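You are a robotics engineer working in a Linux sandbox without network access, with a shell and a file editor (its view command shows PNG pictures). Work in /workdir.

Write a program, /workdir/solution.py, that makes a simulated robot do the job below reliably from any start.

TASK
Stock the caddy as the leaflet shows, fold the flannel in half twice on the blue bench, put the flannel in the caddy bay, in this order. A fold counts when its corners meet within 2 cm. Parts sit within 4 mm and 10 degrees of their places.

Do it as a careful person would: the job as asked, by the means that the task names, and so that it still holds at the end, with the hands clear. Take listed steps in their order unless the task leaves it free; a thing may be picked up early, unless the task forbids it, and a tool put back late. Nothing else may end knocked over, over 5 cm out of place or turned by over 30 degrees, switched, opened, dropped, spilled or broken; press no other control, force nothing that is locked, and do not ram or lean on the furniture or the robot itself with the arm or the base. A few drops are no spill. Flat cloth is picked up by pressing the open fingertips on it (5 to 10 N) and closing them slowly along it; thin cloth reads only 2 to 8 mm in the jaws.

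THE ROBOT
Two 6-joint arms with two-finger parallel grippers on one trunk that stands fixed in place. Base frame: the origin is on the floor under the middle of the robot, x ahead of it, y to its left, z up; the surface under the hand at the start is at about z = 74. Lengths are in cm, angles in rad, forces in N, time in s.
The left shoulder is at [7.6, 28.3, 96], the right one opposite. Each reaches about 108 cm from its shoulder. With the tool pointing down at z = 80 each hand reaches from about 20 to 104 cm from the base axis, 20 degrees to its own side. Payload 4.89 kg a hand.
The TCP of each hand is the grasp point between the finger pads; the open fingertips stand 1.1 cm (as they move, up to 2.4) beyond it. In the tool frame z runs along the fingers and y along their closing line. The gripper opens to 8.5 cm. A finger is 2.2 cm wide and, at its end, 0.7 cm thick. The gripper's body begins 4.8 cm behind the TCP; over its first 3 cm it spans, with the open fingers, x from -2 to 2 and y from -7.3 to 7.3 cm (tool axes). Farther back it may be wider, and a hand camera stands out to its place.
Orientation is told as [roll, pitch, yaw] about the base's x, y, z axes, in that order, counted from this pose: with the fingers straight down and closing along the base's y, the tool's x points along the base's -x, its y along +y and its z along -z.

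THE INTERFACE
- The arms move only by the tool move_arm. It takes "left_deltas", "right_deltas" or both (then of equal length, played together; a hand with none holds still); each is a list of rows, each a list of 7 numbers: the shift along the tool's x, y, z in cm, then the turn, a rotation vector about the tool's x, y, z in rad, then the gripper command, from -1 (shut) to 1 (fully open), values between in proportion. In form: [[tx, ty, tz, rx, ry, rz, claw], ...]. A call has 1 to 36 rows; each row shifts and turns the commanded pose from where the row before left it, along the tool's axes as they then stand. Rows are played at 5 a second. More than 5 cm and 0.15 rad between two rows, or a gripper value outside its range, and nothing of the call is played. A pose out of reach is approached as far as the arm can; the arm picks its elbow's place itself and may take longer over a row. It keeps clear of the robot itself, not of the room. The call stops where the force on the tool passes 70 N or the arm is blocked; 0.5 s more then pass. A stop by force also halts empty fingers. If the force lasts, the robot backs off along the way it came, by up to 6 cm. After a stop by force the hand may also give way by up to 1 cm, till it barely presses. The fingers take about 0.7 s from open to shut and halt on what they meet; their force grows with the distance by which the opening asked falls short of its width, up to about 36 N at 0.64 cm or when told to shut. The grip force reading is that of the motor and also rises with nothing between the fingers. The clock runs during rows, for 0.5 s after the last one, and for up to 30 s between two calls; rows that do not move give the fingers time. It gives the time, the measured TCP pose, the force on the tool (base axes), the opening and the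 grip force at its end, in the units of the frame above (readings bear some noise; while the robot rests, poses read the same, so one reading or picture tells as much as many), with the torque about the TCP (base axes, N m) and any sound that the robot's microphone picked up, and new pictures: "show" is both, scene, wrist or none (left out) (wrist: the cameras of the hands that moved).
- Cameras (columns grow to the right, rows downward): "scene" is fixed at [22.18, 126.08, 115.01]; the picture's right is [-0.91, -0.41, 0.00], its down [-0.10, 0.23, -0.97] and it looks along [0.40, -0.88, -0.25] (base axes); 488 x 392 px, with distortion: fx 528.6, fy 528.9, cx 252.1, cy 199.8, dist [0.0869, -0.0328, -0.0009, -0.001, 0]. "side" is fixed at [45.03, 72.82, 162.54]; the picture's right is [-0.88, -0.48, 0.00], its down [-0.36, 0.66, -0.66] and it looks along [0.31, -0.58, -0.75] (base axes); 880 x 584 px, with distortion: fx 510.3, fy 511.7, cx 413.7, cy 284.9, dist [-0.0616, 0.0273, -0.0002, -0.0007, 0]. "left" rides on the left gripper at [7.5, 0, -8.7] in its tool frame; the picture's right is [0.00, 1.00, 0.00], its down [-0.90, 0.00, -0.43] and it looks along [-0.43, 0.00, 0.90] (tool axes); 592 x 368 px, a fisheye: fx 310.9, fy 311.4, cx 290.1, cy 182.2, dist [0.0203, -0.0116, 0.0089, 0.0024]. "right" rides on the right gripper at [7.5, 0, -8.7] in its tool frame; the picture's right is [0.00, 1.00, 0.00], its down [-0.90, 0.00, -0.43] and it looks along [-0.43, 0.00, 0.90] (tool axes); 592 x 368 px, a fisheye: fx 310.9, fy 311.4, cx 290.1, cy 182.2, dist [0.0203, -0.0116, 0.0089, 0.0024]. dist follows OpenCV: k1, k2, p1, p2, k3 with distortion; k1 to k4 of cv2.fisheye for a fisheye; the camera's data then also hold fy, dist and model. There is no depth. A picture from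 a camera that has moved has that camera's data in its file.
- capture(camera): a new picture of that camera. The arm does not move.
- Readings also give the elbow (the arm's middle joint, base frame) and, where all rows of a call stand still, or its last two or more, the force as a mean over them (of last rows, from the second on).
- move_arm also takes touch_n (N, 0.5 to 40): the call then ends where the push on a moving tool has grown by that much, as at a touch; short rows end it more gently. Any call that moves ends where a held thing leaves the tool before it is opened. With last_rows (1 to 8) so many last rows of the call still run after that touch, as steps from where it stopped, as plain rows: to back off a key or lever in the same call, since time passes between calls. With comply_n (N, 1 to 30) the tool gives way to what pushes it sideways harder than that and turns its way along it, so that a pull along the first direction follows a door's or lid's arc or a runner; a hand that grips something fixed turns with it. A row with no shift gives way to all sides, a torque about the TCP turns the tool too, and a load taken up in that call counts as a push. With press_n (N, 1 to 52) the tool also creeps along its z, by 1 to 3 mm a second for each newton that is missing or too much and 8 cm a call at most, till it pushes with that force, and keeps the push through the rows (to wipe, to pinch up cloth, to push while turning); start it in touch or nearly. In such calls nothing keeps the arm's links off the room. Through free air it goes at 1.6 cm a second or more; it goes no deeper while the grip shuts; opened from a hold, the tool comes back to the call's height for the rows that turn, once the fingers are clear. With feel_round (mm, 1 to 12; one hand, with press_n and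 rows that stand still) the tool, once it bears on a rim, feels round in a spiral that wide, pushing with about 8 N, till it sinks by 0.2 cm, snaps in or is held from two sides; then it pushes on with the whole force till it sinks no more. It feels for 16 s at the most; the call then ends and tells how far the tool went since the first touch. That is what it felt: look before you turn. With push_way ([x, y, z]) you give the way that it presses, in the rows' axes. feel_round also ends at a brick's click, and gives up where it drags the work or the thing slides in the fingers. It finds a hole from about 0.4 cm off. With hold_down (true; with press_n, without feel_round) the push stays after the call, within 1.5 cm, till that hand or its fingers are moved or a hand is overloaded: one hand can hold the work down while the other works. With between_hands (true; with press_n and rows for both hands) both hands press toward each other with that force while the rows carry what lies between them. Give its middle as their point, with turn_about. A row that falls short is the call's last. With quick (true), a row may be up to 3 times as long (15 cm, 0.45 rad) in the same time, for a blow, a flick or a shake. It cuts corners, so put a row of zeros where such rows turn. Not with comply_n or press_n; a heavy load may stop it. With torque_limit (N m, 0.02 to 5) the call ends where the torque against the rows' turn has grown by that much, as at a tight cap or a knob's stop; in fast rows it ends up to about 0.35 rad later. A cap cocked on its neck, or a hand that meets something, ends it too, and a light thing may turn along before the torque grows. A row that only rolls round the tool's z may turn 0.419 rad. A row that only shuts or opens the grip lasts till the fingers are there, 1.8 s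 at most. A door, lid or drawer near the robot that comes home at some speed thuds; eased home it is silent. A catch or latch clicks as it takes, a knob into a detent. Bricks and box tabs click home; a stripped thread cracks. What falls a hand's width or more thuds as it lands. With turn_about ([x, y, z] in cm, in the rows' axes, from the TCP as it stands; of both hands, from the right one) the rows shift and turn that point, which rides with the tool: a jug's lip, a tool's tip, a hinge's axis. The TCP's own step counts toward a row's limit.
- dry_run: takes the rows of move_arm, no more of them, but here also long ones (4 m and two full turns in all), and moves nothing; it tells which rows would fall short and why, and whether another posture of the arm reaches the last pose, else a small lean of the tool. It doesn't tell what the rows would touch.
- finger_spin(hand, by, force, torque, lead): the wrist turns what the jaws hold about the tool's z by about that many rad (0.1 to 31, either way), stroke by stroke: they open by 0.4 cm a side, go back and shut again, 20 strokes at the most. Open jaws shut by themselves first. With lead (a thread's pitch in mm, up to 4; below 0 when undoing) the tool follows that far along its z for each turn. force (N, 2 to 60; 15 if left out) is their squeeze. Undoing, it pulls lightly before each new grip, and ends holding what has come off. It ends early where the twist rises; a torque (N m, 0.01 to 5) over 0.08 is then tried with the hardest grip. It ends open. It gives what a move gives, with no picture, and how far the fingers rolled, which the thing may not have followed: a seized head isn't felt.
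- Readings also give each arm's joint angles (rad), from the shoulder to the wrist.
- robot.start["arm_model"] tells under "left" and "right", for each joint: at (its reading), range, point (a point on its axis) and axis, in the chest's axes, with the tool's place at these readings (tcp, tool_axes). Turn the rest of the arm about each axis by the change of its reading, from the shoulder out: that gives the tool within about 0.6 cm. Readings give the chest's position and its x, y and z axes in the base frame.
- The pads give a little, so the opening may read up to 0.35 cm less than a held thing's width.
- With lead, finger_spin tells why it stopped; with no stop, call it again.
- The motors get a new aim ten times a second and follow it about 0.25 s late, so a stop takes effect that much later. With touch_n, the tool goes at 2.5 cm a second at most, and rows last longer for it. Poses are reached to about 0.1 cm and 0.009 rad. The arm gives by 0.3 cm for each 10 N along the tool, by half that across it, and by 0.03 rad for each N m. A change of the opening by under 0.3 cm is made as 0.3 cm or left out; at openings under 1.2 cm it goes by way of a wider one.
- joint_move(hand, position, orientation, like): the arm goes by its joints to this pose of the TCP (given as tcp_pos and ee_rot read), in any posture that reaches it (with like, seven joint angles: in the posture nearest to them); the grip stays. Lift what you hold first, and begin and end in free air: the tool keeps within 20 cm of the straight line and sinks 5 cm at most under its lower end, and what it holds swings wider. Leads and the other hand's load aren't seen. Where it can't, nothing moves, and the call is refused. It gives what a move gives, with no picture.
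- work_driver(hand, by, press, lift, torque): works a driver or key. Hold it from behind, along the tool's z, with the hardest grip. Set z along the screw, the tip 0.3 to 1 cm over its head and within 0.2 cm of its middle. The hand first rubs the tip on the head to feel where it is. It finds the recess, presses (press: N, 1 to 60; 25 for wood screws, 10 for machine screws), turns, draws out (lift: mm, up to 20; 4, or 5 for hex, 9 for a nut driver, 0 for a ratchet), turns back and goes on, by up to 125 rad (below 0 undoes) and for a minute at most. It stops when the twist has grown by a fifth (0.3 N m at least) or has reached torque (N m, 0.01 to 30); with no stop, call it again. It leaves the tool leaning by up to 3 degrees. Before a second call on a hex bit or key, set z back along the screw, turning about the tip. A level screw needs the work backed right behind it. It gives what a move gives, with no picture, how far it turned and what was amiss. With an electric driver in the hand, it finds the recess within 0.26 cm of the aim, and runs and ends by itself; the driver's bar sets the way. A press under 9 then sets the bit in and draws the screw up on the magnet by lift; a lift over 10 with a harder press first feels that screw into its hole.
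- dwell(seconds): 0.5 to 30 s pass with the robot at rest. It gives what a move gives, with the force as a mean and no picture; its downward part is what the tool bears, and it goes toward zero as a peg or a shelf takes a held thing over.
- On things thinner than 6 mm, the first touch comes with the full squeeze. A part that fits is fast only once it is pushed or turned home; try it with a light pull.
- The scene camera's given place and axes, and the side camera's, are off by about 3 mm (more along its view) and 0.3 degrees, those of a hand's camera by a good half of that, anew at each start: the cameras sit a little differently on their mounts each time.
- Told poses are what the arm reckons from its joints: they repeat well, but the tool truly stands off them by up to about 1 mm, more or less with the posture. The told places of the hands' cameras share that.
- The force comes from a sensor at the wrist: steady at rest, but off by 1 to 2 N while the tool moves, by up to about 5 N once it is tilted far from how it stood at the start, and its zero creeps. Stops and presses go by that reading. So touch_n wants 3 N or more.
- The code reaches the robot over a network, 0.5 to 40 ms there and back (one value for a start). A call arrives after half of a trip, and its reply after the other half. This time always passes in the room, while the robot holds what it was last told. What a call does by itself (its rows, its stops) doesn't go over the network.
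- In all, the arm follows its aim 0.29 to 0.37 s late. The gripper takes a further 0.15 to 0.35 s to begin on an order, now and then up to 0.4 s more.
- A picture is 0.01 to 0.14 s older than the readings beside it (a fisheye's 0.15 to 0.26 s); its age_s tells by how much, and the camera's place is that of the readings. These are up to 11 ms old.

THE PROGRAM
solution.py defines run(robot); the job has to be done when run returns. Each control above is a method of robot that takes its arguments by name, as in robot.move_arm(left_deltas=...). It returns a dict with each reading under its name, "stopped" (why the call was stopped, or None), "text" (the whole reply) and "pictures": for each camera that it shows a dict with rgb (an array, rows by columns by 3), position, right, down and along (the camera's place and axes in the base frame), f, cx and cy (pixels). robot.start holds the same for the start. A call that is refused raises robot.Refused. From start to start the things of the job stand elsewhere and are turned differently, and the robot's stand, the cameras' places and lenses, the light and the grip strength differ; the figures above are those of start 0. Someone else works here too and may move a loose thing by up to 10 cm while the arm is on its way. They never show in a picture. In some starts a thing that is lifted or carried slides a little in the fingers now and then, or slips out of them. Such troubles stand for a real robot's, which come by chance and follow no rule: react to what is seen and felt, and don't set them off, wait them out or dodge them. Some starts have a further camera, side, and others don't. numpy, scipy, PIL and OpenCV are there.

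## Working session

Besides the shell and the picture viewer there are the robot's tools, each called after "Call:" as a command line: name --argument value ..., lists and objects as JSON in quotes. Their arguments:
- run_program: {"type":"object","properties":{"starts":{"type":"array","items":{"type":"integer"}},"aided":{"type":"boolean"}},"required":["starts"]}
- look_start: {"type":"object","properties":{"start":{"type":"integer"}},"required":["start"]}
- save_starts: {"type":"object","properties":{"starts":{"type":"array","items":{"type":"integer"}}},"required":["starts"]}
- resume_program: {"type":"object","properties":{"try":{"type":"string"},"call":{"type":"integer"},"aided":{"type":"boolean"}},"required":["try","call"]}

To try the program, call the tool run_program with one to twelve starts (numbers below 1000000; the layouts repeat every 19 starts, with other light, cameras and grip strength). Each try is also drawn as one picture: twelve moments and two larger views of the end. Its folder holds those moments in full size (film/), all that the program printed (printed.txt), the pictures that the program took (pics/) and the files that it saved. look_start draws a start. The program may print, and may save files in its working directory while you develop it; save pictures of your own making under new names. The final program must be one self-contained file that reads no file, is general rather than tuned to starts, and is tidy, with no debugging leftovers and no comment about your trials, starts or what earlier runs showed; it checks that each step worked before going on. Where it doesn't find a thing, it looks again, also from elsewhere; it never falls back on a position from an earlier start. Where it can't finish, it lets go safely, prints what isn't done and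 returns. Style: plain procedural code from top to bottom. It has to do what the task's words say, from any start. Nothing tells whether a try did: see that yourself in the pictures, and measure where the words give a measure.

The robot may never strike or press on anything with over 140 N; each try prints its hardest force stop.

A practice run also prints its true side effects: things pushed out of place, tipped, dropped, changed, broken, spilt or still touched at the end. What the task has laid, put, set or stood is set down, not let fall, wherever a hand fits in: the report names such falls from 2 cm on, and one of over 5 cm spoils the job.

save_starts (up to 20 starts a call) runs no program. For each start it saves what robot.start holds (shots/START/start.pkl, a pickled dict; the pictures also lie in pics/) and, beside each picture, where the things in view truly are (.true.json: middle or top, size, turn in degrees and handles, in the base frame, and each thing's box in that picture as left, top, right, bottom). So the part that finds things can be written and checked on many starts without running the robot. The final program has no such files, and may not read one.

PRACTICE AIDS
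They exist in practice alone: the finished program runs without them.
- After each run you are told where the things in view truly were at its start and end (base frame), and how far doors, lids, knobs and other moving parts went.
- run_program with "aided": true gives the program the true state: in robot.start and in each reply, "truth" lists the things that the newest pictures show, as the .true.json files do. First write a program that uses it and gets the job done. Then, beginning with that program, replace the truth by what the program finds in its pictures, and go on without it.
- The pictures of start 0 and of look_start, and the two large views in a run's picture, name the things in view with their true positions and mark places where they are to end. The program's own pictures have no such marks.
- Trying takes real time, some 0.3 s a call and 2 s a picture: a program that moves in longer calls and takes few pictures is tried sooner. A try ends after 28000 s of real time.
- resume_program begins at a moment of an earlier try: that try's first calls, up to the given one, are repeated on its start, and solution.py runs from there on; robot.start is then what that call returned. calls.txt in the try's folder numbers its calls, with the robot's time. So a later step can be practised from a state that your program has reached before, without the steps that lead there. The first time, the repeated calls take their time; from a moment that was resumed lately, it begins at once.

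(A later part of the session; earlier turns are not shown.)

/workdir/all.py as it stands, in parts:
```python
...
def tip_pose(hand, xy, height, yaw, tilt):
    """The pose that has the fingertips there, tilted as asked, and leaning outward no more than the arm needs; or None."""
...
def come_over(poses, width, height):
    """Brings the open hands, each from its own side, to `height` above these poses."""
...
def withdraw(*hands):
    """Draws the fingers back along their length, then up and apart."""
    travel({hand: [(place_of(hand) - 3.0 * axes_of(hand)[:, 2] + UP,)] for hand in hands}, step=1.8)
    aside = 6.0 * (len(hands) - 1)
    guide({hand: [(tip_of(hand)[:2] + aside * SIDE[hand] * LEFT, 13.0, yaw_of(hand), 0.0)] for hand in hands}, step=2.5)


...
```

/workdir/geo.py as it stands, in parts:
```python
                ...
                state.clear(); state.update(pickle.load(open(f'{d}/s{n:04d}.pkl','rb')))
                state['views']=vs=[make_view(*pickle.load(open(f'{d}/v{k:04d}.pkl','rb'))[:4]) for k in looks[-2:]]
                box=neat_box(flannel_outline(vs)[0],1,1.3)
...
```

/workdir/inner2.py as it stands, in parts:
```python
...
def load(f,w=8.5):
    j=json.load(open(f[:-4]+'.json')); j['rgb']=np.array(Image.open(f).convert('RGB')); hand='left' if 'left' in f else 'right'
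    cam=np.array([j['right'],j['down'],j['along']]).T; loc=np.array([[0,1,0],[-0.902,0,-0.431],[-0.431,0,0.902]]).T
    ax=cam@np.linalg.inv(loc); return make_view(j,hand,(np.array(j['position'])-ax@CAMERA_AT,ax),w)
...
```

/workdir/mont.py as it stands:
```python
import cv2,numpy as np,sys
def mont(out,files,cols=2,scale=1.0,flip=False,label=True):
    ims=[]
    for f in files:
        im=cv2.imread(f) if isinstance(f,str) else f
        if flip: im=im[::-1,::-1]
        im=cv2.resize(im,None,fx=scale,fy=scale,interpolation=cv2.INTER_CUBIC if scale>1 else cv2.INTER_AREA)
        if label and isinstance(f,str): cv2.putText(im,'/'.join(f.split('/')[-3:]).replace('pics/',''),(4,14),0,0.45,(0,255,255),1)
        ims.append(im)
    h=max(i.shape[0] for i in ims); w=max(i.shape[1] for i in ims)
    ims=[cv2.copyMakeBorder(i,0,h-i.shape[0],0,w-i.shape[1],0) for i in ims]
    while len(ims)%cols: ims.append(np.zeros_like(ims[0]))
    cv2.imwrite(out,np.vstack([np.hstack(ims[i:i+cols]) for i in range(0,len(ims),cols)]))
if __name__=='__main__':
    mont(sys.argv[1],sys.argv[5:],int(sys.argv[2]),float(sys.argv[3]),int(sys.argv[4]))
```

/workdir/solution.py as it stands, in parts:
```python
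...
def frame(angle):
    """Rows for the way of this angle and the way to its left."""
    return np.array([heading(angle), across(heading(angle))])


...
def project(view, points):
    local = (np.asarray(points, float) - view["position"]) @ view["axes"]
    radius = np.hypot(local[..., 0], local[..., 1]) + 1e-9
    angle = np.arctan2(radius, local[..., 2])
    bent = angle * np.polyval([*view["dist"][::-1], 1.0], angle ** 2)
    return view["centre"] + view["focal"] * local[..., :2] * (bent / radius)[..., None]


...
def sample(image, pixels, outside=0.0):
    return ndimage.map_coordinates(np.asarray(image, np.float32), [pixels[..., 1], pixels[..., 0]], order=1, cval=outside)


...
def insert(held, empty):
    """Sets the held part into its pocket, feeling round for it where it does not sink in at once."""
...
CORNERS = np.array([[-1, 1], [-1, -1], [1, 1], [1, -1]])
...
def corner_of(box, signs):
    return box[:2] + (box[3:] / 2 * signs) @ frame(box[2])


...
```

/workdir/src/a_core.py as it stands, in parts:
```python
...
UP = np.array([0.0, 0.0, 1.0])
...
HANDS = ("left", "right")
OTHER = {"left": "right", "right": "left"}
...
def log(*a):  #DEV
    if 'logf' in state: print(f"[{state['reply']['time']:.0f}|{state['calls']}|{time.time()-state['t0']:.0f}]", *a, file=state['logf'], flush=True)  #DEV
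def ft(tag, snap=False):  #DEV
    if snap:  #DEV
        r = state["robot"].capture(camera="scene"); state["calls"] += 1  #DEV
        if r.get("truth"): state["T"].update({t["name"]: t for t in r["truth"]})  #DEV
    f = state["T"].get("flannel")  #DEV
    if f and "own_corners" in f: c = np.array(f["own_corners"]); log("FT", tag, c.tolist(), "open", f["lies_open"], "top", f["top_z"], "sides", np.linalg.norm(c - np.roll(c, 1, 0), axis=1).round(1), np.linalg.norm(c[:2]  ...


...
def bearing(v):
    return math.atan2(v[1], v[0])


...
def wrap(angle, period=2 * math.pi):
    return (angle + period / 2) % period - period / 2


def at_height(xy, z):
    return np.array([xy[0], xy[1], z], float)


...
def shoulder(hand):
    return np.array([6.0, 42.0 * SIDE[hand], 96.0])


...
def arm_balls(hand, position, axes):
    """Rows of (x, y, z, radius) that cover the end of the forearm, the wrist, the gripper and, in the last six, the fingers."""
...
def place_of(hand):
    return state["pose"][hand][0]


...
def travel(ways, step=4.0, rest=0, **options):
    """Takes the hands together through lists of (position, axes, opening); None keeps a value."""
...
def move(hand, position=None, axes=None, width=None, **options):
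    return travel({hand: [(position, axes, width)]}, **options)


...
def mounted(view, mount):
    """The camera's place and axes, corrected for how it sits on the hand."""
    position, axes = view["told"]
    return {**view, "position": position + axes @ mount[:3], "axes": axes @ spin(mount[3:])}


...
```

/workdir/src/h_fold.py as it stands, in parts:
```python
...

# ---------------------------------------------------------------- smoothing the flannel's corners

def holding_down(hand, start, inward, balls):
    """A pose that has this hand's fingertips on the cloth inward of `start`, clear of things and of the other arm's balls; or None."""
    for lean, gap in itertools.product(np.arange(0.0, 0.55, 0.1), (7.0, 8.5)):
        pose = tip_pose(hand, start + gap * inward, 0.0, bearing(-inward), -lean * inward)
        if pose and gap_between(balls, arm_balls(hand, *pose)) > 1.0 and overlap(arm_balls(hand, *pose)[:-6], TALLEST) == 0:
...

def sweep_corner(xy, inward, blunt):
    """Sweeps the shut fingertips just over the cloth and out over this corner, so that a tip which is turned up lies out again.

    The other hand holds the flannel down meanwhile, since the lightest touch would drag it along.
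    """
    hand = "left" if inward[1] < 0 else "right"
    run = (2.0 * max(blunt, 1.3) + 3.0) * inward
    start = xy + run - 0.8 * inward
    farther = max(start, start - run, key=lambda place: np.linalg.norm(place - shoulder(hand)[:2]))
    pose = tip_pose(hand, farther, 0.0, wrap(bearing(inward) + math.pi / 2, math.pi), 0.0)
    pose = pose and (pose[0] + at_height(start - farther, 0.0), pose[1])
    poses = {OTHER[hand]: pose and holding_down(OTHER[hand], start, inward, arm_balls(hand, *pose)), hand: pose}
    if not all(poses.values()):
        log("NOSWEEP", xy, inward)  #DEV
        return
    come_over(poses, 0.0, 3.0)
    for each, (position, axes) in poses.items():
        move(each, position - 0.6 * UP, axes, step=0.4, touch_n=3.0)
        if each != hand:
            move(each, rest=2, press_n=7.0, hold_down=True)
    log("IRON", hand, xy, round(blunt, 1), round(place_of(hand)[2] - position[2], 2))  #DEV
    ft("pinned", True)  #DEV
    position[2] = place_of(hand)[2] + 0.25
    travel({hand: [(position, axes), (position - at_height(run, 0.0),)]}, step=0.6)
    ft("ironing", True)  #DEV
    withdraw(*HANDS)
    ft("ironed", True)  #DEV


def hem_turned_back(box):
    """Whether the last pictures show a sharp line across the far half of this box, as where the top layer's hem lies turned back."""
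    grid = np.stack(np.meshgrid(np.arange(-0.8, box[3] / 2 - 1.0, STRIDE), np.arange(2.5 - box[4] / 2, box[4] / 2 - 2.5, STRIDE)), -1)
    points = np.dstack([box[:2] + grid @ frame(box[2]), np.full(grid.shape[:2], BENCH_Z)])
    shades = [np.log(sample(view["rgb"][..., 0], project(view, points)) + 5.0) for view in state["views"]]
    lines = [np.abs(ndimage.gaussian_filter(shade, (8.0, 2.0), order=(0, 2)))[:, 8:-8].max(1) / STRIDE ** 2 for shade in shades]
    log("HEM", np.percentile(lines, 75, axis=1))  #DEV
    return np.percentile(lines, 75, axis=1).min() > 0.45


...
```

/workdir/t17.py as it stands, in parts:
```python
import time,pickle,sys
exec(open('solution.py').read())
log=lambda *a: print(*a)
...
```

View /workdir/v/a.png

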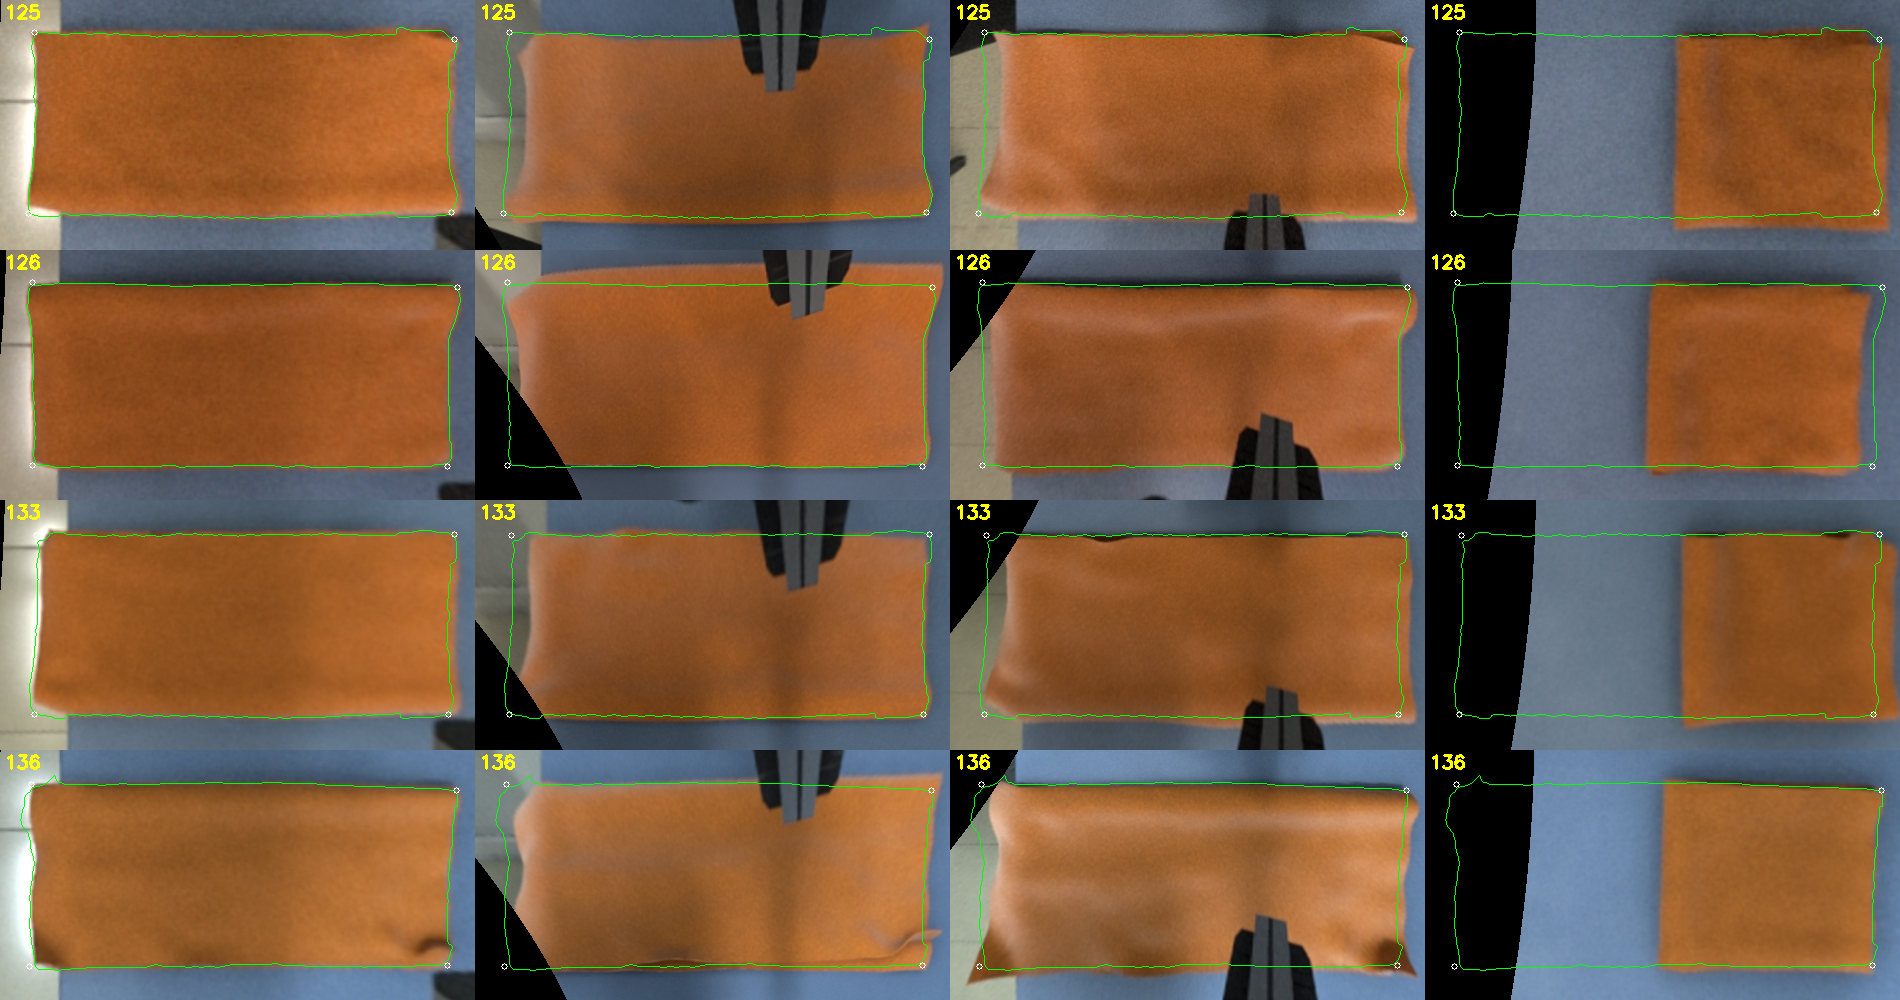

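```bash
cd /workdir && ls runs/056_start131/pics | grep -c png; ls runs/056_start131/pics | grep scene.png | tr '\n' ' '; echo; python3 - <<'E'
import json,cv2,numpy as np,glob
from mont import mont
ims=[]
for n in (449,451,465,467,560,570,754,756):
    f=f'runs/056_start131/pics/{n}_scene.png'
    i=cv2.imread(f); j=json.load(open(f.replace('.png','.json'))); print(n,{k:v for k,v in j.items() if k in('time','call','age_s')})
    i=cv2.resize(i[60:330,100:460],None,fx=1.3,fy=1.3); cv2.putText(i,str(n),(4,18),0,0.65,(0,255,255),2); ims.append(i)
mont('v/a.png',ims,4,1.0)
E
grep -c capture runs/056_start131/calls.txt; head -3 runs/056_start131/calls.txt
```

```text
348
000_scene.png 036_scene.png 1005_scene.png 1007_scene.png 1009_scene.png 1019_scene.png 1021_scene.png 1024_scene.png 1031_scene.png 1033_scene.png 1042_scene.png 1044_scene.png 1057_scene.png 1059_scene.png 1061_scene.png 1064_scene.png 1066_scene.png 1068_scene.png 1098_scene.png 119_scene.png 388_scene.png 403_scene.png 414_scene.png 431_scene.png 433_scene.png 436_scene.png 449_scene.png 451_scene.png 465_scene.png 467_scene.png 473_scene.png 475_scene.png 477_scene.png 487_scene.png 489_scene.png 492_scene.png 497_scene.png 499_scene.png 502_scene.png 517_scene.png 531_scene.png 541_scene.png 560_scene.png 570_scene.png 586_scene.png 588_scene.png 591_scene.png 601_scene.png 603_scene.png 606_scene.png 618_scene.png 620_scene.png 623_scene.png 637_scene.png 639_scene.png 642_scene.png 652_scene.png 654_scene.png 657_scene.png 672_scene.png 674_scene.png 677_scene.png 691_scene.png 693_scene.png 696_scene.png 710_scene.png 712_scene.png 715_scene.png 736_scene.png 738_scene.png 741_scene.png 754_scene.png 756_scene.png 770_scene.png 772_scene.png 778_scene.png 780_scene.png 782_scene.png 792_scene.png 794_scene.png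 797_scene.png 802_scene.png 804_scene.png 807_scene.png 819_scene.png 833_scene.png 843_scene.png 859_scene.png 861_scene.png 864_scene.png 879_scene.png 881_scene.png 884_scene.png 894_scene.png 896_scene.png 899_scene.png 910_scene.png 912_scene.png 926_scene.png 928_scene.png 934_scene.png 936_scene.png 938_scene.png 948_scene.png 950_scene.png 953_scene.png 958_scene.png 960_scene.png 963_scene.png 970_scene.png 972_scene.png 981_scene.png 983_scene.png 997_scene.png 999_scene.png 
449 {'age_s': 0.079}
451 {'age_s': 0.068}
465 {'age_s': 0.065}
467 {'age_s': 0.092}
560 {'age_s': 0.063}
570 {'age_s': 0.067}
754 {'age_s': 0.063}
756 {'age_s': 0.094}
344
1 2.2 s move_arm
2 2.2 s capture
3 2.2 s capture
```

View /workdir/v/a.png

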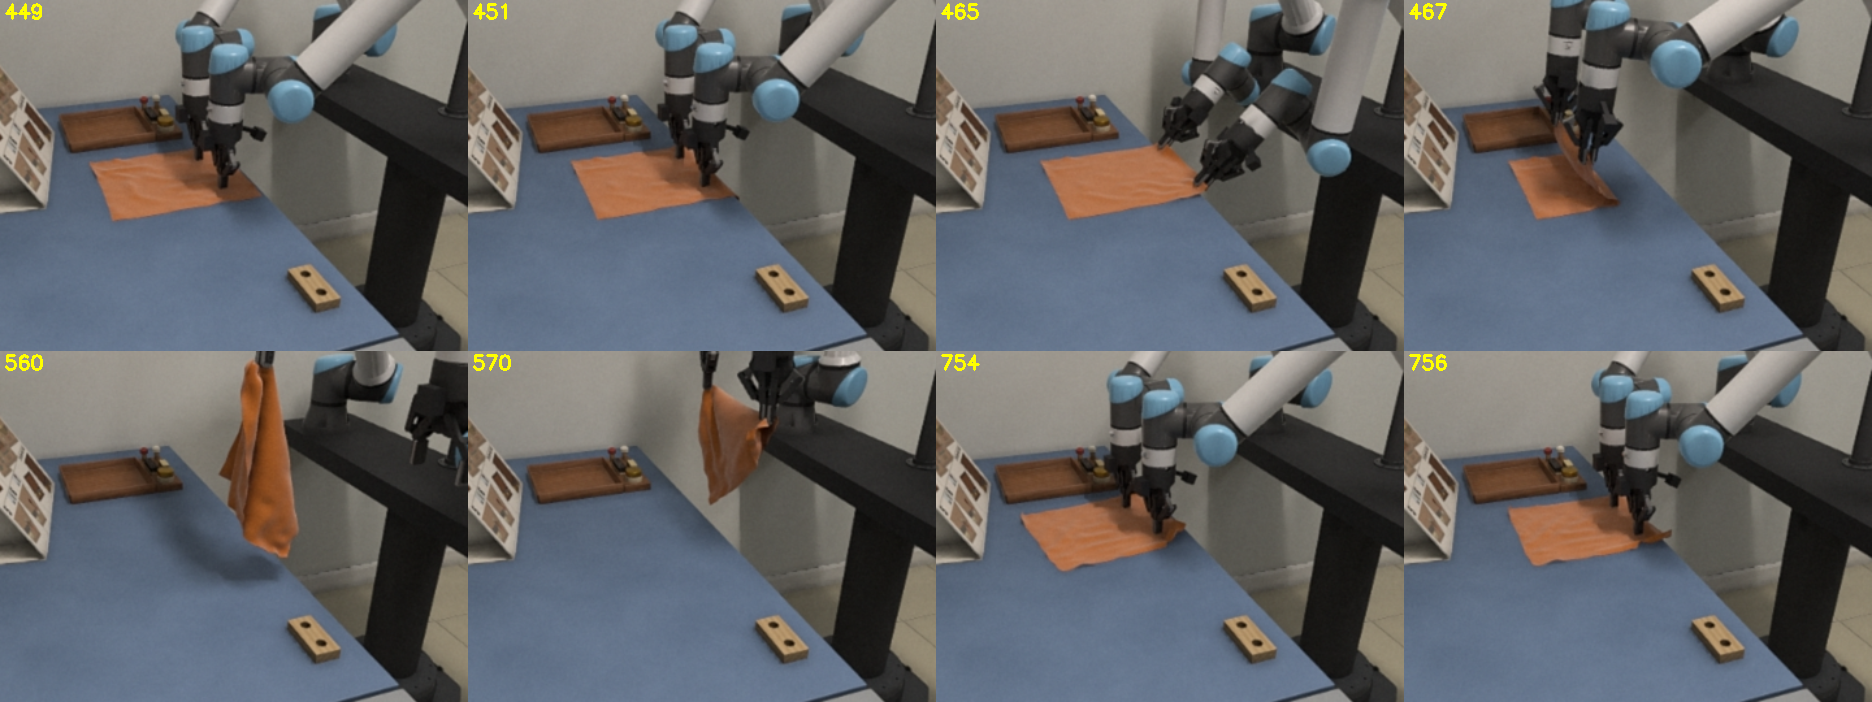

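```bash
cd /workdir && python3 - <<'E'
import json,cv2,numpy as np,glob
from mont import mont
ims=[]
for n in (497,499,502,601,603,606,792,794,797):
    f=f'runs/056_start131/pics/{n}_scene.png'
    i=cv2.imread(f)
    i=cv2.resize(i[90:250,140:350],None,fx=3,fy=3,interpolation=cv2.INTER_CUBIC); i=cv2.convertScaleAbs(i,alpha=1.4); cv2.putText(i,str(n),(4,18),0,0.65,(0,255,255),2); ims.append(i)
mont('v/a.png',ims,3,1.0)
E
grep -n -E "^\[[0-9]+\|(455|559|610|750)\|" runs/056_start131/log.txt | cut -c150-500
```

```text
.5 stopped in row 5 (right hand): the force on the tool passed its limit at 86 N (the readings are from after the  
0 17.3 stopped in row 5 (right hand): the force on the tool passed its limit at 86 N (the readings are from after the  
0 18.5 stopped in row 5 (left hand): the force on the tool passed its limit at 82 N (the readings are from after the   
 18.4 stopped in row 5 (left hand): the force on the tool passed its limit at 82 N (the readings are from after the   
w 0.0 17.0 stopped in row 5 (right hand): the force on the tool passed its limit at 84 N (the readings are from after the  
9] w 0.0 18.1 stopped in row 5 (right hand): the force on the tool passed its limit at 84 N (the readings are from after the  
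0 18.3 stopped in row 5 (left hand): the force on the tool passed its limit at 82 N (the readings are from after the   
18.6 stopped in row 5 (left hand): the force on the tool passed its limit at 82 N (the readings are from after the   
```

View /workdir/v/a.png

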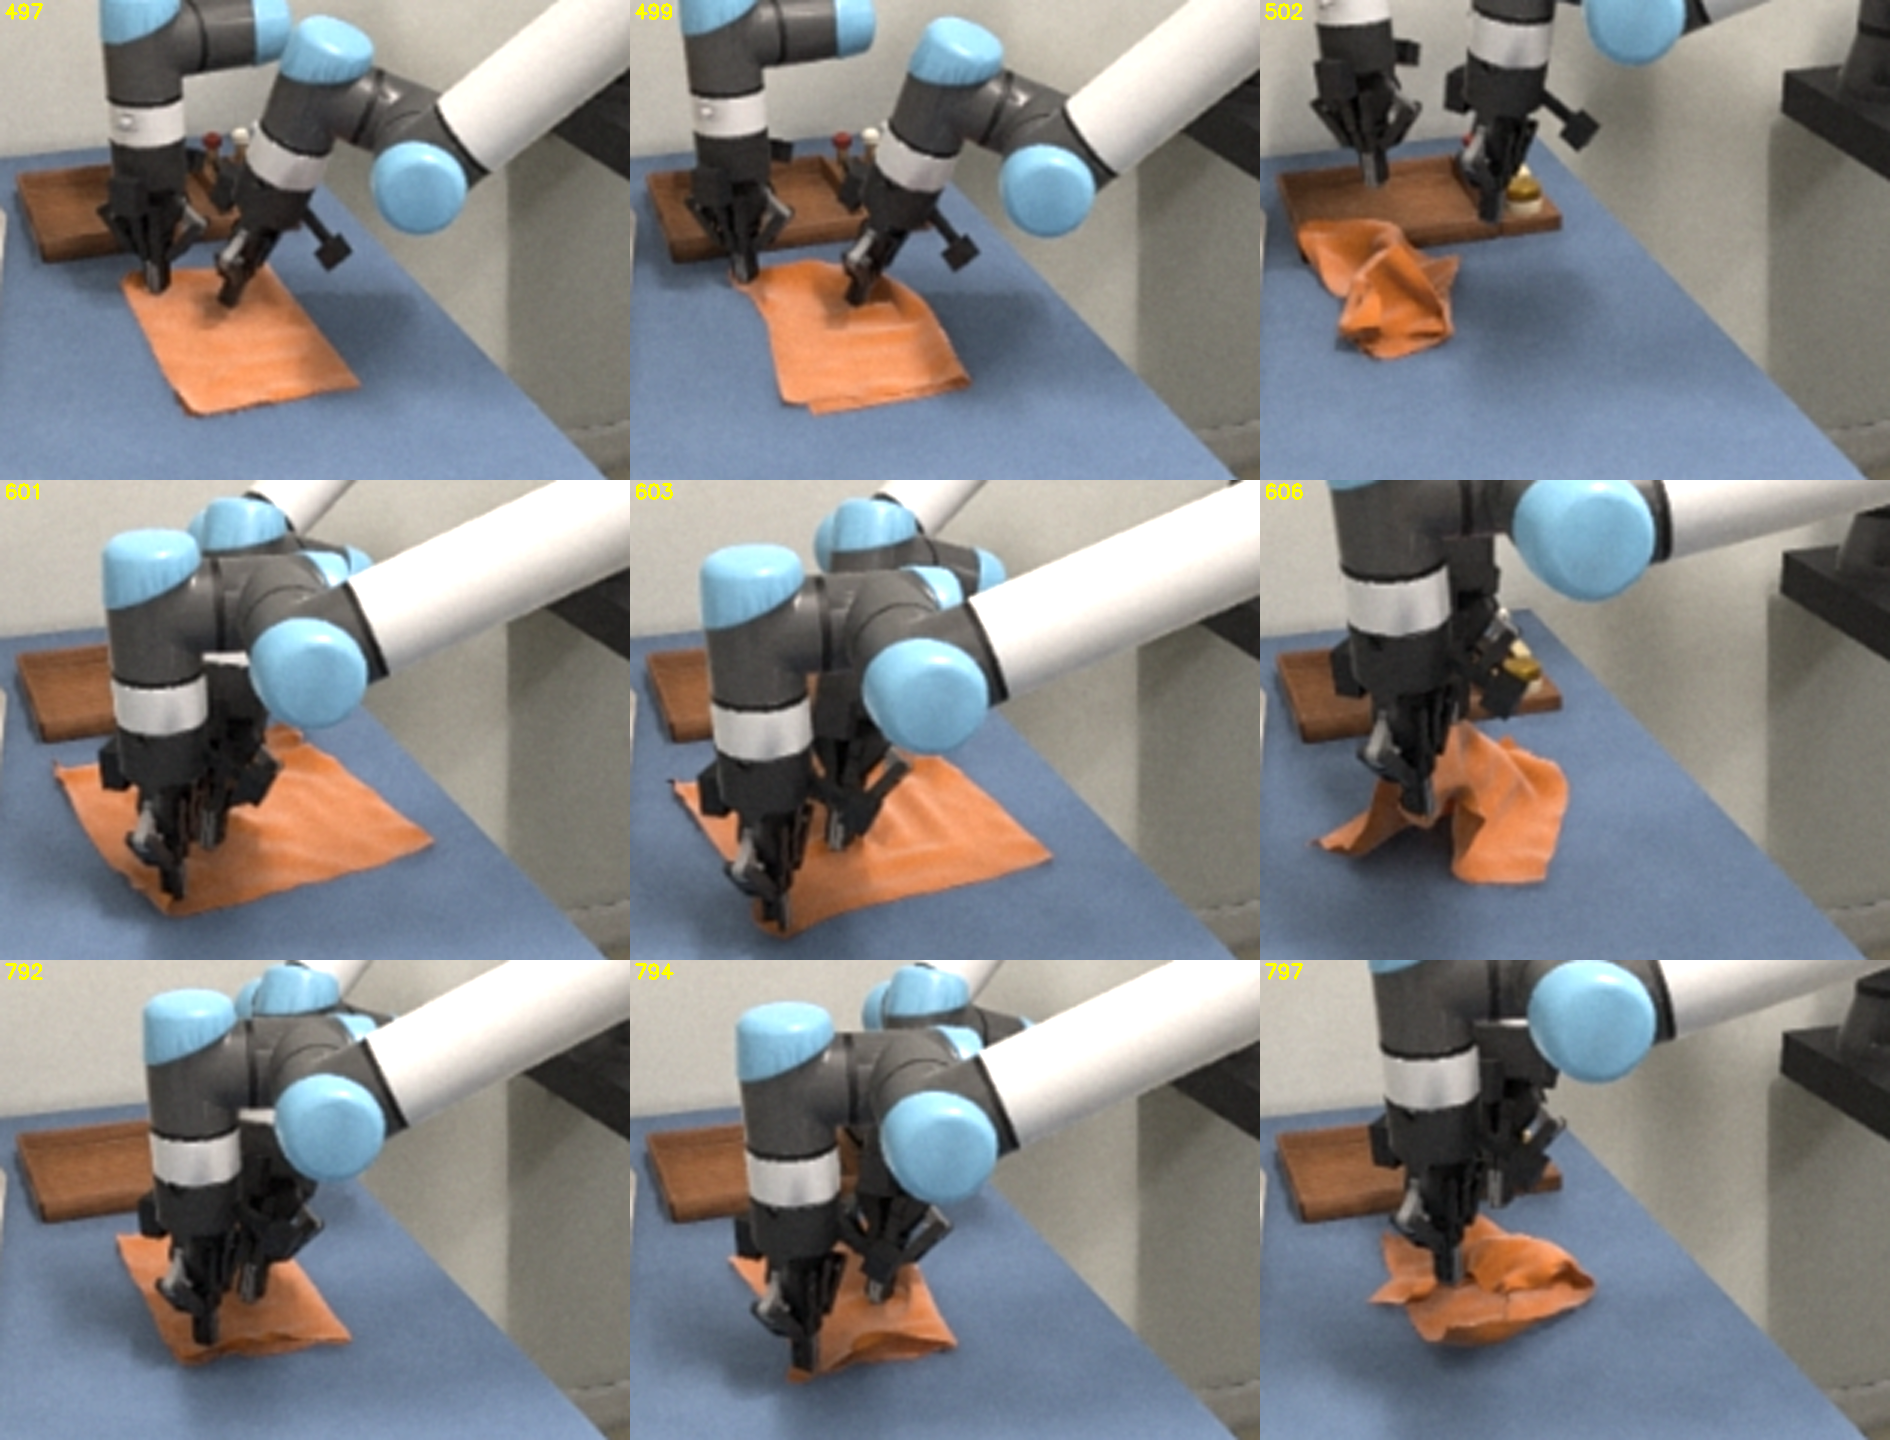

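```bash
cd /workdir && cp -r src src_old16 && python3 - <<'E'
p='src/h_fold.py'; s=open(p).read()
old=s[s.index("def sweep_corner"):s.index("def hem_turned_back")]
new='''def sweep_corner(xy, inward, blunt):
    """Sweeps the fingertips just over the cloth and out over this corner, so that a tip which is turned up lies out again.

    The other hand holds the flannel down meanwhile, since the lightest touch would drag it along. Both are ajar, so as to pinch nothing.
    """
    hand = "left" if inward[1] < 0 else "right"
    start = xy + (2.0 * max(blunt, 1.3) + 2.8) * inward
    farther = max(start, xy, key=lambda place: np.linalg.norm(place - shoulder(hand)[:2]))
    pose = tip_pose(hand, farther, 0.0, wrap(bearing(inward) + math.pi / 2, math.pi), 0.0)
    pose = pose and (pose[0] + at_height(start - farther, 0.0), pose[1])
    poses = {OTHER[hand]: pose and holding_down(OTHER[hand], start, inward, arm_balls(hand, *pose)), hand: pose}
    if not all(poses.values()):
        log("NOSWEEP", xy, inward)  #DEV
        return
    come_over(poses, AJAR, 2.0)
    for each, (position, axes) in poses.items():
        move(each, position - 0.7 * UP, axes, step=0.4, touch_n=3.0)
        if each != hand:
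            move(each, rest=2, press_n=7.0, hold_down=True)
    log("IRON", hand, xy, round(blunt, 1), round(place_of(hand)[2] - position[2], 2))  #DEV
    position[2] = place_of(hand)[2] + 0.25
    travel({hand: [(position, axes)] * 2 + [(position + at_height(xy - start - 0.3 * inward, 0.0),)]}, step=0.6)
    withdraw(*HANDS)
    ft("ironed", True)  #DEV


'''
s=s.replace(old,new).replace('''# ---------------------------------------------------------------- smoothing the flannel's corners

''','''# ---------------------------------------------------------------- smoothing the flannel's corners

AJAR = 1.6


''')
open(p,'w').write(s)
E
sed -n '/^def tip_length/,/^def /p;/^def arm_balls/,/^def /p;/^def holds/,/^def /p;/^def overview/,/^def /p;/^def tip_pose(/,/^def /p' src/*.py; grep -n "^TIP\|^STRIDE" src/*.py; cat an6.py | head -40
```

```text
def tip_length(width):
    """How far the fingertips stand beyond the TCP at this opening."""
    return math.sqrt(5.73 ** 2 - (width / 2 - 0.54) ** 2) - 3.27


def shoulder(hand):
def arm_balls(hand, position, axes):
    """Rows of (x, y, z, radius) that cover the end of the forearm, the wrist, the gripper and, in the last six, the fingers."""
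    wrist, plane = arm_plane(hand, position, axes)
    normal = at_height(across(heading(plane)), 0)
    link = unit(np.cross(axes[:, 2], normal))
    knee = wrist - 10.0 * link
    forearm = knee + SIDE[hand] * 13.4 * normal
    rods = [(wrist, knee - 4.0 * link, 4.5), (knee, forearm, 5.0), (forearm, 0.7 * forearm + 5.0 * UP, 4.5)]
    rods = [(start + shoulder(hand), end + shoulder(hand), radius) for start, end, radius in rods]
    rods += [(position + axes @ start, position + axes @ end, radius) for start, end, radius in (
        ((0, -5.0, -4.5), (0, 5.0, -4.5), 2.3), ((0, 0, -8), (0, 0, -28), 4.2), ((4, 0, -12), CAMERA_AT, 2.5),
        ((-4.5, 0, -10.5), (-4.5, 0, -13), 2.2), ((0, -2.5, 0), (0, 2.5, 0), 2.0))]
    return np.vstack([np.c_[np.linspace(start, end, 6), np.full(6, radius)] for start, end, radius in rods])


def gap_between(first, second):
def overview():
    """The flannel's outline as both hands see it from above."""
    for _ in range(3):
        xy = state["flannel"]
        goals = {hand: watching_pose(hand, [xy[0], np.clip(xy[1] + 11 * SIDE[hand], *sorted((-10 * SIDE[hand], 50 * SIDE[hand])))], 45.0)
                 for hand in HANDS}
        travel({hand: [(*goals[hand], OPEN)] for hand in HANDS}, step=4.8, rest=2)
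        views = [look(hand) for hand in HANDS]
        try:
            points, real = flannel_outline(views)
        except Trouble:
            views = survey()
            points, real = flannel_outline(views)
        state["flannel"] = (points.min(0) + points.max(0)) / 2
        if np.linalg.norm(state["flannel"] - xy) < 7:
            break
    note_room(views)
    state["views"] = views
    ft("overview")  #DEV
    return points, real
# ---------------------------------------------------------------- handling the flannel

TIP = 2.4
NIP = 3.6
LIP = 0.75
LAYER = 0.11


def tip_of(hand):
def holds(hand):
    return state["asked"][hand] == 0 and opening(hand) > 0.045 and not state["lost"][hand]


def standing(xy, height, yaw, lean):
def tip_pose(hand, xy, height, yaw, tilt):
    """The pose that has the fingertips there, tilted as asked, and leaning outward no more than the arm needs; or None."""
    away = outward(hand, xy)
    plane = bearing(away) + 0.17 * SIDE[hand]
    yaw = min(max(yaw, plane - 2.55, -3.0), plane + 2.55, 3.0)
    for lean in np.arange(0.0, 1.4, 0.03):
        if lean and np.linalg.norm(tilt + lean * away) > max(min(0.62 + 0.03 * height, 1.1), np.linalg.norm(tilt)):
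            break
        pose = standing(xy, height, yaw, tilt + lean * away)
        if spare_reach(hand, *pose) > 1.5:
            return pose
    return None


def tip_poses(points, slack=20):
src/e_flannel.py:6:STRIDE = 0.1
src/f_handle.py:3:TIP = 2.4
import sys,re,glob,os,numpy as np
np.set_printoptions(precision=1,suppress=True,linewidth=220,sign=' ',floatmode='fixed')
def dmax(c): return np.linalg.norm(c[:,None]-c,axis=-1).max()
for d in sorted(glob.glob('runs/'+(sys.argv[1] if len(sys.argv)>1 else '05[3-9]')+'_*')):
    if not os.path.exists(d+'/log.txt'): continue
    ev=[]
    for l in open(d+'/log.txt'):
        m=re.search(r'\|(\d+)\|\d+\] FT (\w+) (\[\[.*?\]\]) open (\S+)',l)
        if m: c=np.array(eval(m.group(3))); c[:,2]-=74; ev.append((m.group(2),c))
        m=re.search(r'\] bay .*bite (\S+)',l)
        if m: bite=m.group(1)
    tags=[e[0] for e in ev]
    if 'inbay' not in tags: continue
    i=tags.index('inbay'); ov=[k for k in range(i) if tags[k]=='overview']
    a,b=ev[ov[-2]][1],ev[ov[-1]][1]; g=ev[ov[-1]+1][1]; laid=ev[i-3][1]; e=ev[-1][1]
    L=np.argsort(b[:,2]+a[:,2])
    def f(x,way,z=0):
        y=x[L]; w=np.array(way)/np.linalg.norm(way); r=y[:,:2]-y[:,:2].mean(0); return 'out%s z%s %.1f'%(r@w,y[:,2]-z,dmax(x))
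    print(d[4:],bite,'| flat',f(a,(-1,0)),'| over',f(b,(-1,0)),'| grip',f(g,(-1,0)),'| end',f(e,(-1,1),0.5))
```

```bash
cd /workdir && cat > pk.py <<'E'
import sys,re,glob,os,pickle,numpy as np,cv2
sys.path.insert(0,'.')
import importlib.util
spec=importlib.util.spec_from_file_location('S','solution.py'); S=importlib.util.module_from_spec(spec); spec.loader.exec_module(S)
from mont import mont
def dmax(c): return np.linalg.norm(c[:,None]-c,axis=-1).max()
out=[]
for d in sorted(glob.glob('runs/04[4-9]_*')+glob.glob('runs/05[346]_*')):
    if not os.path.exists(d+'/log.txt'): continue
    ev=[];last=None;end=None
    for l in open(d+'/log.txt'):
        m=re.search(r'\|(\d+)\|\d+\] FT (\w+) (\[\[.*?\]\]) open (\S+)',l)
        if m:
            c=np.array(eval(m.group(3)))
            if m.group(2)=='overview': last=(int(m.group(1)),c)
            if m.group(2)=='END': end=c
        m=re.search(r'BOX 2 \[(.*?)\]',l)
        if m and last: ev.append((*last,np.array(m.group(1).split(),float)))
    if len(ev)<2 or end is None: continue
    n,c,box=ev[-2]
    try: views=[pickle.load(open(f'{d}/v{k:04d}.pkl','rb'))[0] for k in (n-1,n)]
    except Exception as e: continue
    corners=[S.corner_of(box,s) for s in S.CORNERS]; k=np.argmin([np.linalg.norm(x-c[:,:2].mean(0)) for x in corners])
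    ax=-S.CORNERS[k][:,None]*S.frame(box[2])
    g=np.stack(np.meshgrid(np.arange(-2,8,.1),np.arange(-2,8,.1)),-1)
    P=np.dstack([corners[k]+g@ax,np.full(g.shape[:2],74.6)])
    ims=[]
    for v in views:
        v=dict(v); v['rgb']=np.asarray(v['rgb']).astype(np.float32)
        px=S.project(v,P); ims.append(np.dstack([S.sample(v['rgb'][...,i],px) for i in (2,1,0)]))
    out.append((dmax(c),dmax(end),d[5:],ims,(c[:,:2]-corners[k])@ax.T,c[:,2]-74))
out.sort(key=lambda o:o[0]); pickle.dump(out,open('/tmp/pk.pkl','wb'))
T=[]
for f,e,name,ims,xy,z in out:
    i=np.hstack([np.clip(x*170/np.median(x[50:,50:,2]),0,255).astype(np.uint8) for x in ims]); i=cv2.resize(i,None,fx=1.5,fy=1.5)
    cv2.putText(i,'%s %.1f>%.1f z%.1f'%(name.replace('_start',':'),f,e,z.max()),(4,144),0,0.5,(255,255,255),1); T.append(i)
mont('v/a.png',T,6,1.0); print(len(T))
E
python3 pk.py
```

```text
Traceback (most recent call last):
  File "/workdir/pk.py", line 30, in <module>
    px=S.project(v,P); ims.append(np.dstack([S.sample(v['rgb'][...,i],px) for i in (2,1,0)]))
  File "/workdir/solution.py", line 267, in project
    local = (np.asarray(points, float) - view["position"]) @ view["axes"]
                                                             ~~~~^^^^^^^^
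KeyError: 'axes'
```

View /workdir/v/a.png

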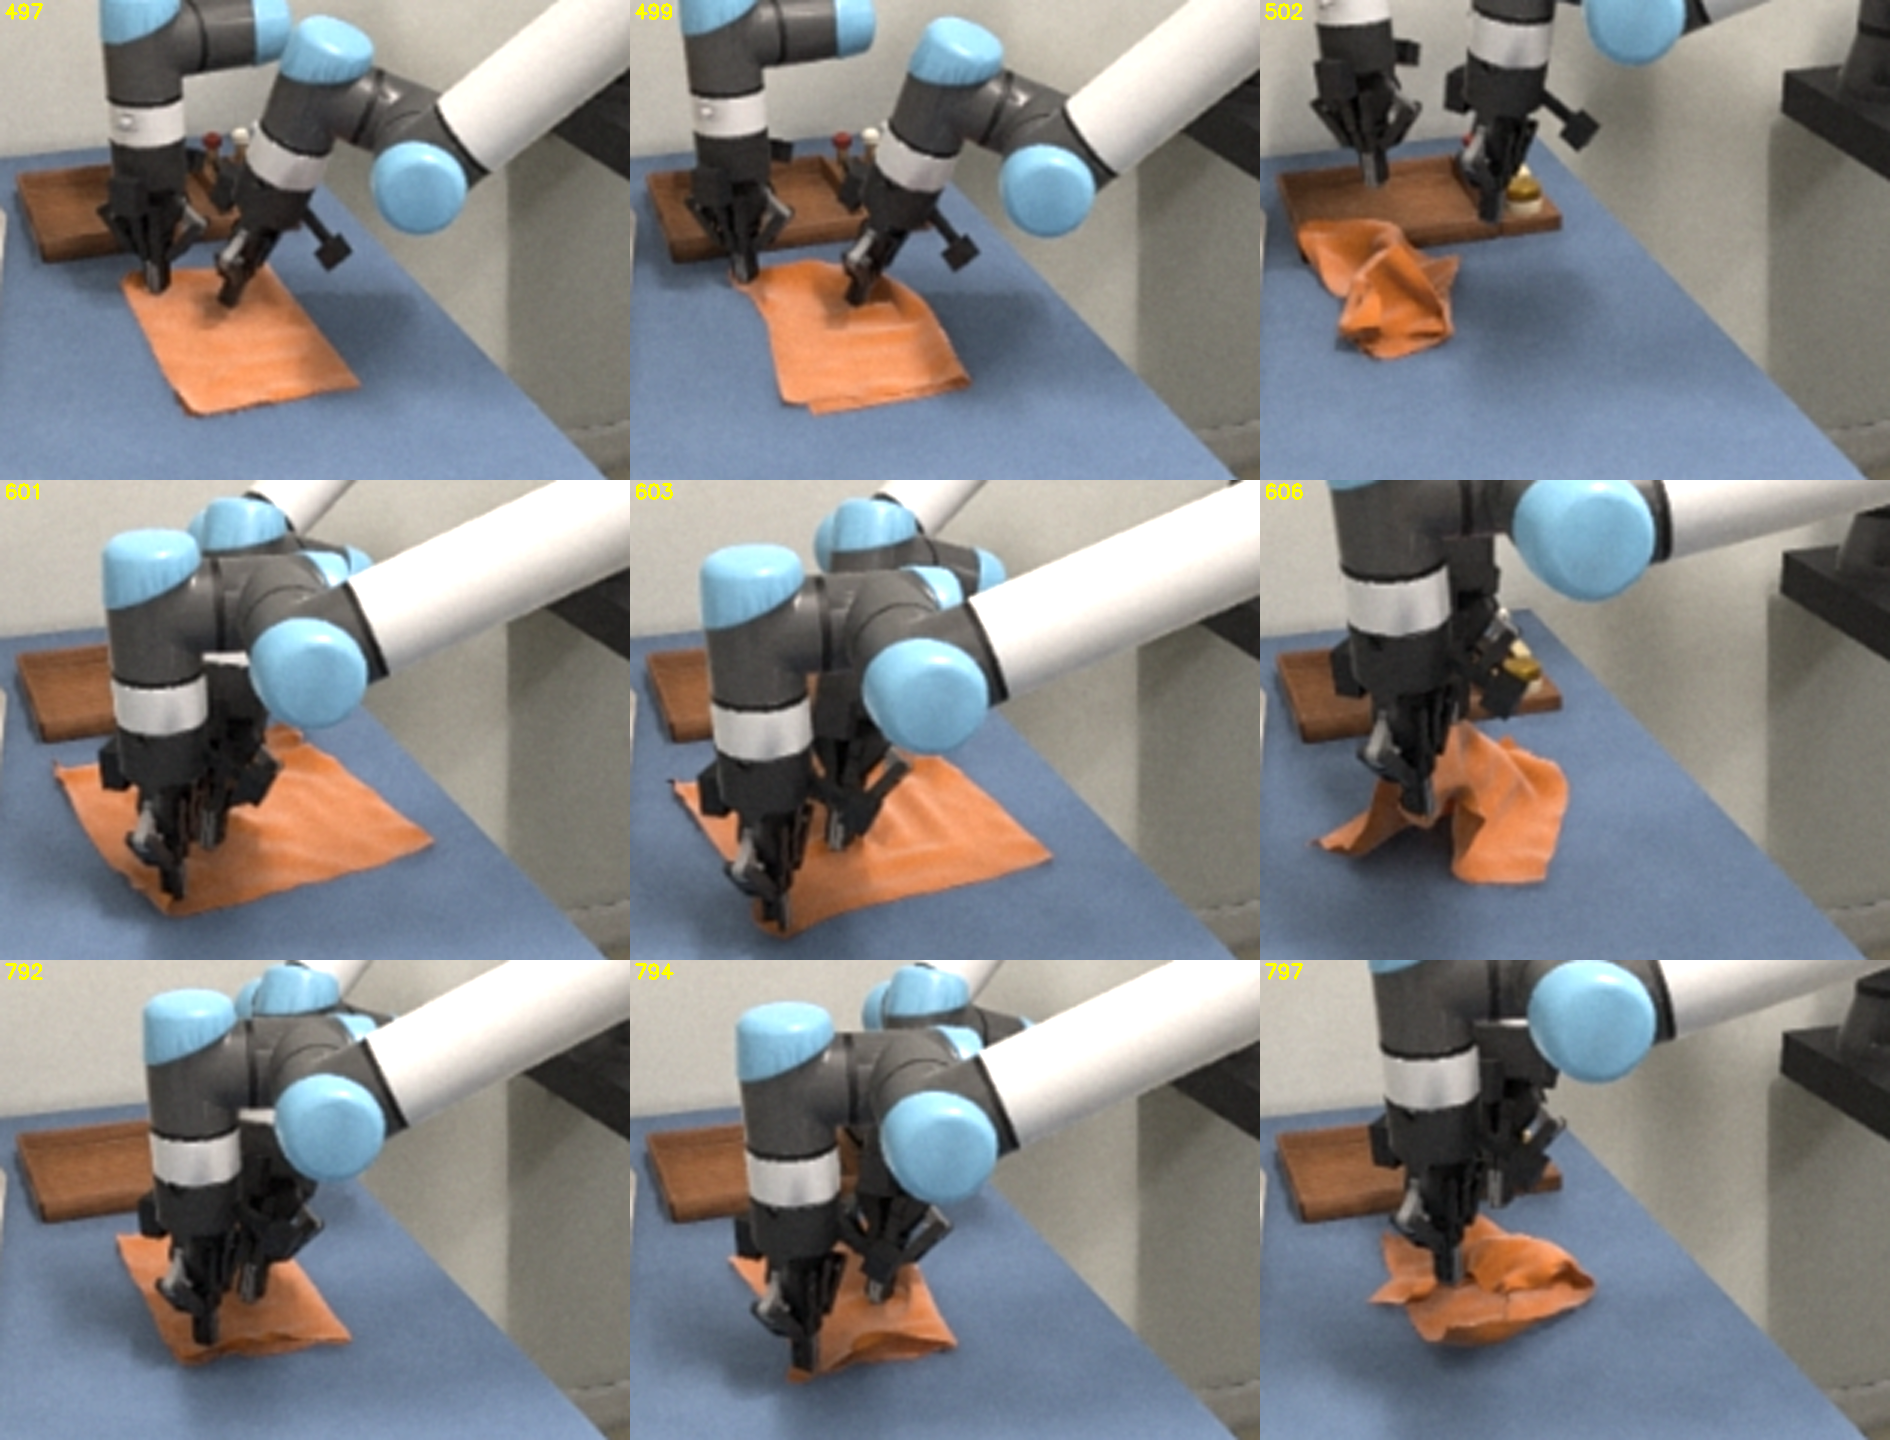

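```bash
cd /workdir && sed -n '/^def look/,/^def /p;/^def make_view/,/^def /p;/^def view_of/,/^def /p' solution.py | head -50; grep -n '"axes"' solution.py | head
```

```text
def make_view(picture, hand, pose, width):
    """A picture with its camera, and with its colours taken relative to the bench's blue."""
    axes = np.array([picture["right"], picture["down"], picture["along"]], float).T
    view = mounted({"rgb": np.asarray(picture["rgb"]), "told": (np.array(picture["position"], float), axes),
                    "centre": np.array([picture["cx"], picture["cy"]]), "dist": list(picture["dist"]),
                    "focal": np.array([picture["f"], picture["fy"]]), "pose": pose}, state["mount"][hand])
    colour = cv2.GaussianBlur(view["rgb"].astype(np.float32), (0, 0), 0.8) + 1
    blue = (colour[..., 2] > 1.3 * colour[..., 0]) & (colour[..., 2] > 1.1 * colour[..., 1]) & (colour[..., 2] > 40)
    if blue.mean() > 0.04 or ("blue", hand) not in state:
        state["blue", hand] = np.median(colour[blue], 0) if blue.any() else np.array([70.0, 87.0, 107.0])
    colour /= state["blue", hand]
    logs = np.log(colour)
    view.update(colour=colour, red=logs[..., 0] - logs[..., 1], blue=logs[..., 2] - logs[..., 1], light=logs[..., 1])
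    view["seen"] = ~hull_mask(view, finger_clouds(*pose, width), 7)
    view["bench"] = (np.abs(view["red"] - view["blue"]) < 0.2) & (np.abs(view["blue"]) < 0.14) & view["seen"]
    return view


def look(hand):
def look(hand):
    reply = state["robot"].capture(camera=hand)
    picture = reply["pictures"][hand]
    state["calls"] += 1; state["shots"] += 1  #DEV
    if reply.get("truth"): state["T"].update({t["name"]: t for t in reply["truth"]})  #DEV
    pickle.dump((picture, hand, state["pose"][hand], opening(hand), state["mount"][hand], reply.get("truth")), open(f"v{state['calls']:04d}.pkl", "wb"))  #DEV
    log("   look", hand)  #DEV
    return make_view(picture, hand, state["pose"][hand], opening(hand))


def camera_pose(camera, yaw=0.0, lean=(0.0, 0.0)):
263:    return {**view, "position": position + axes @ mount[:3], "axes": axes @ spin(mount[3:])}
267:    local = (np.asarray(points, float) - view["position"]) @ view["axes"]
281:    return local @ view["axes"].T
638:    return {"name": name, "middle": middle, "axes": axes, "rest": rest, "yaw": values[2] / 3, "match": match}
790:        free = view["bench"] | beyond | ~view["seen"] | hull_mask(view, clouds_of(part["name"], part["middle"], part["axes"]), 5)
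816:            yield {"axes": tool_axes(yaw, lean * along), "tips": tips + at_height(aside * along, 0.0), "width": width,
822:    name, axes = part["name"], part["axes"]
839:                    yield {"axes": tool, "tips": point + depth * tool[:, 2], "width": width, "merit": 2.3 * turning - abs(slant) - 2 * crowding,
847:        axes, width = grip["axes"], grip["width"]
860:    log("grip", round(best[0], 2), np.r_[yaw_and_lean(best[1]["axes"])], best[1]["tips"], best[1]["width"], best[1]["spare"], best[1]["next"] is None or best[1]["next"][2])  #DEV
```

```bash
cd /workdir && python3 - <<'E'
s=open('pk.py').read()
s=s.replace("views=[pickle.load(open(f'{d}/v{k:04d}.pkl','rb'))[0] for k in (n-1,n)]","views=[pickle.load(open(f'{d}/v{k:04d}.pkl','rb')) for k in (n-1,n)]")
s=s.replace("v=dict(v); v['rgb']=np.asarray(v['rgb']).astype(np.float32)","""pic=v[0]; axes=np.array([pic['right'],pic['down'],pic['along']],float).T
        v=S.mounted({'rgb':np.asarray(pic['rgb']).astype(np.float32),'told':(np.array(pic['position'],float),axes),'centre':np.array([pic['cx'],pic['cy']]),'dist':list(pic['dist']),'focal':np.array([pic['f'],pic['fy']])},v[4])""")
open('pk.py','w').write(s)
E
python3 pk.py
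```

```text
44
```

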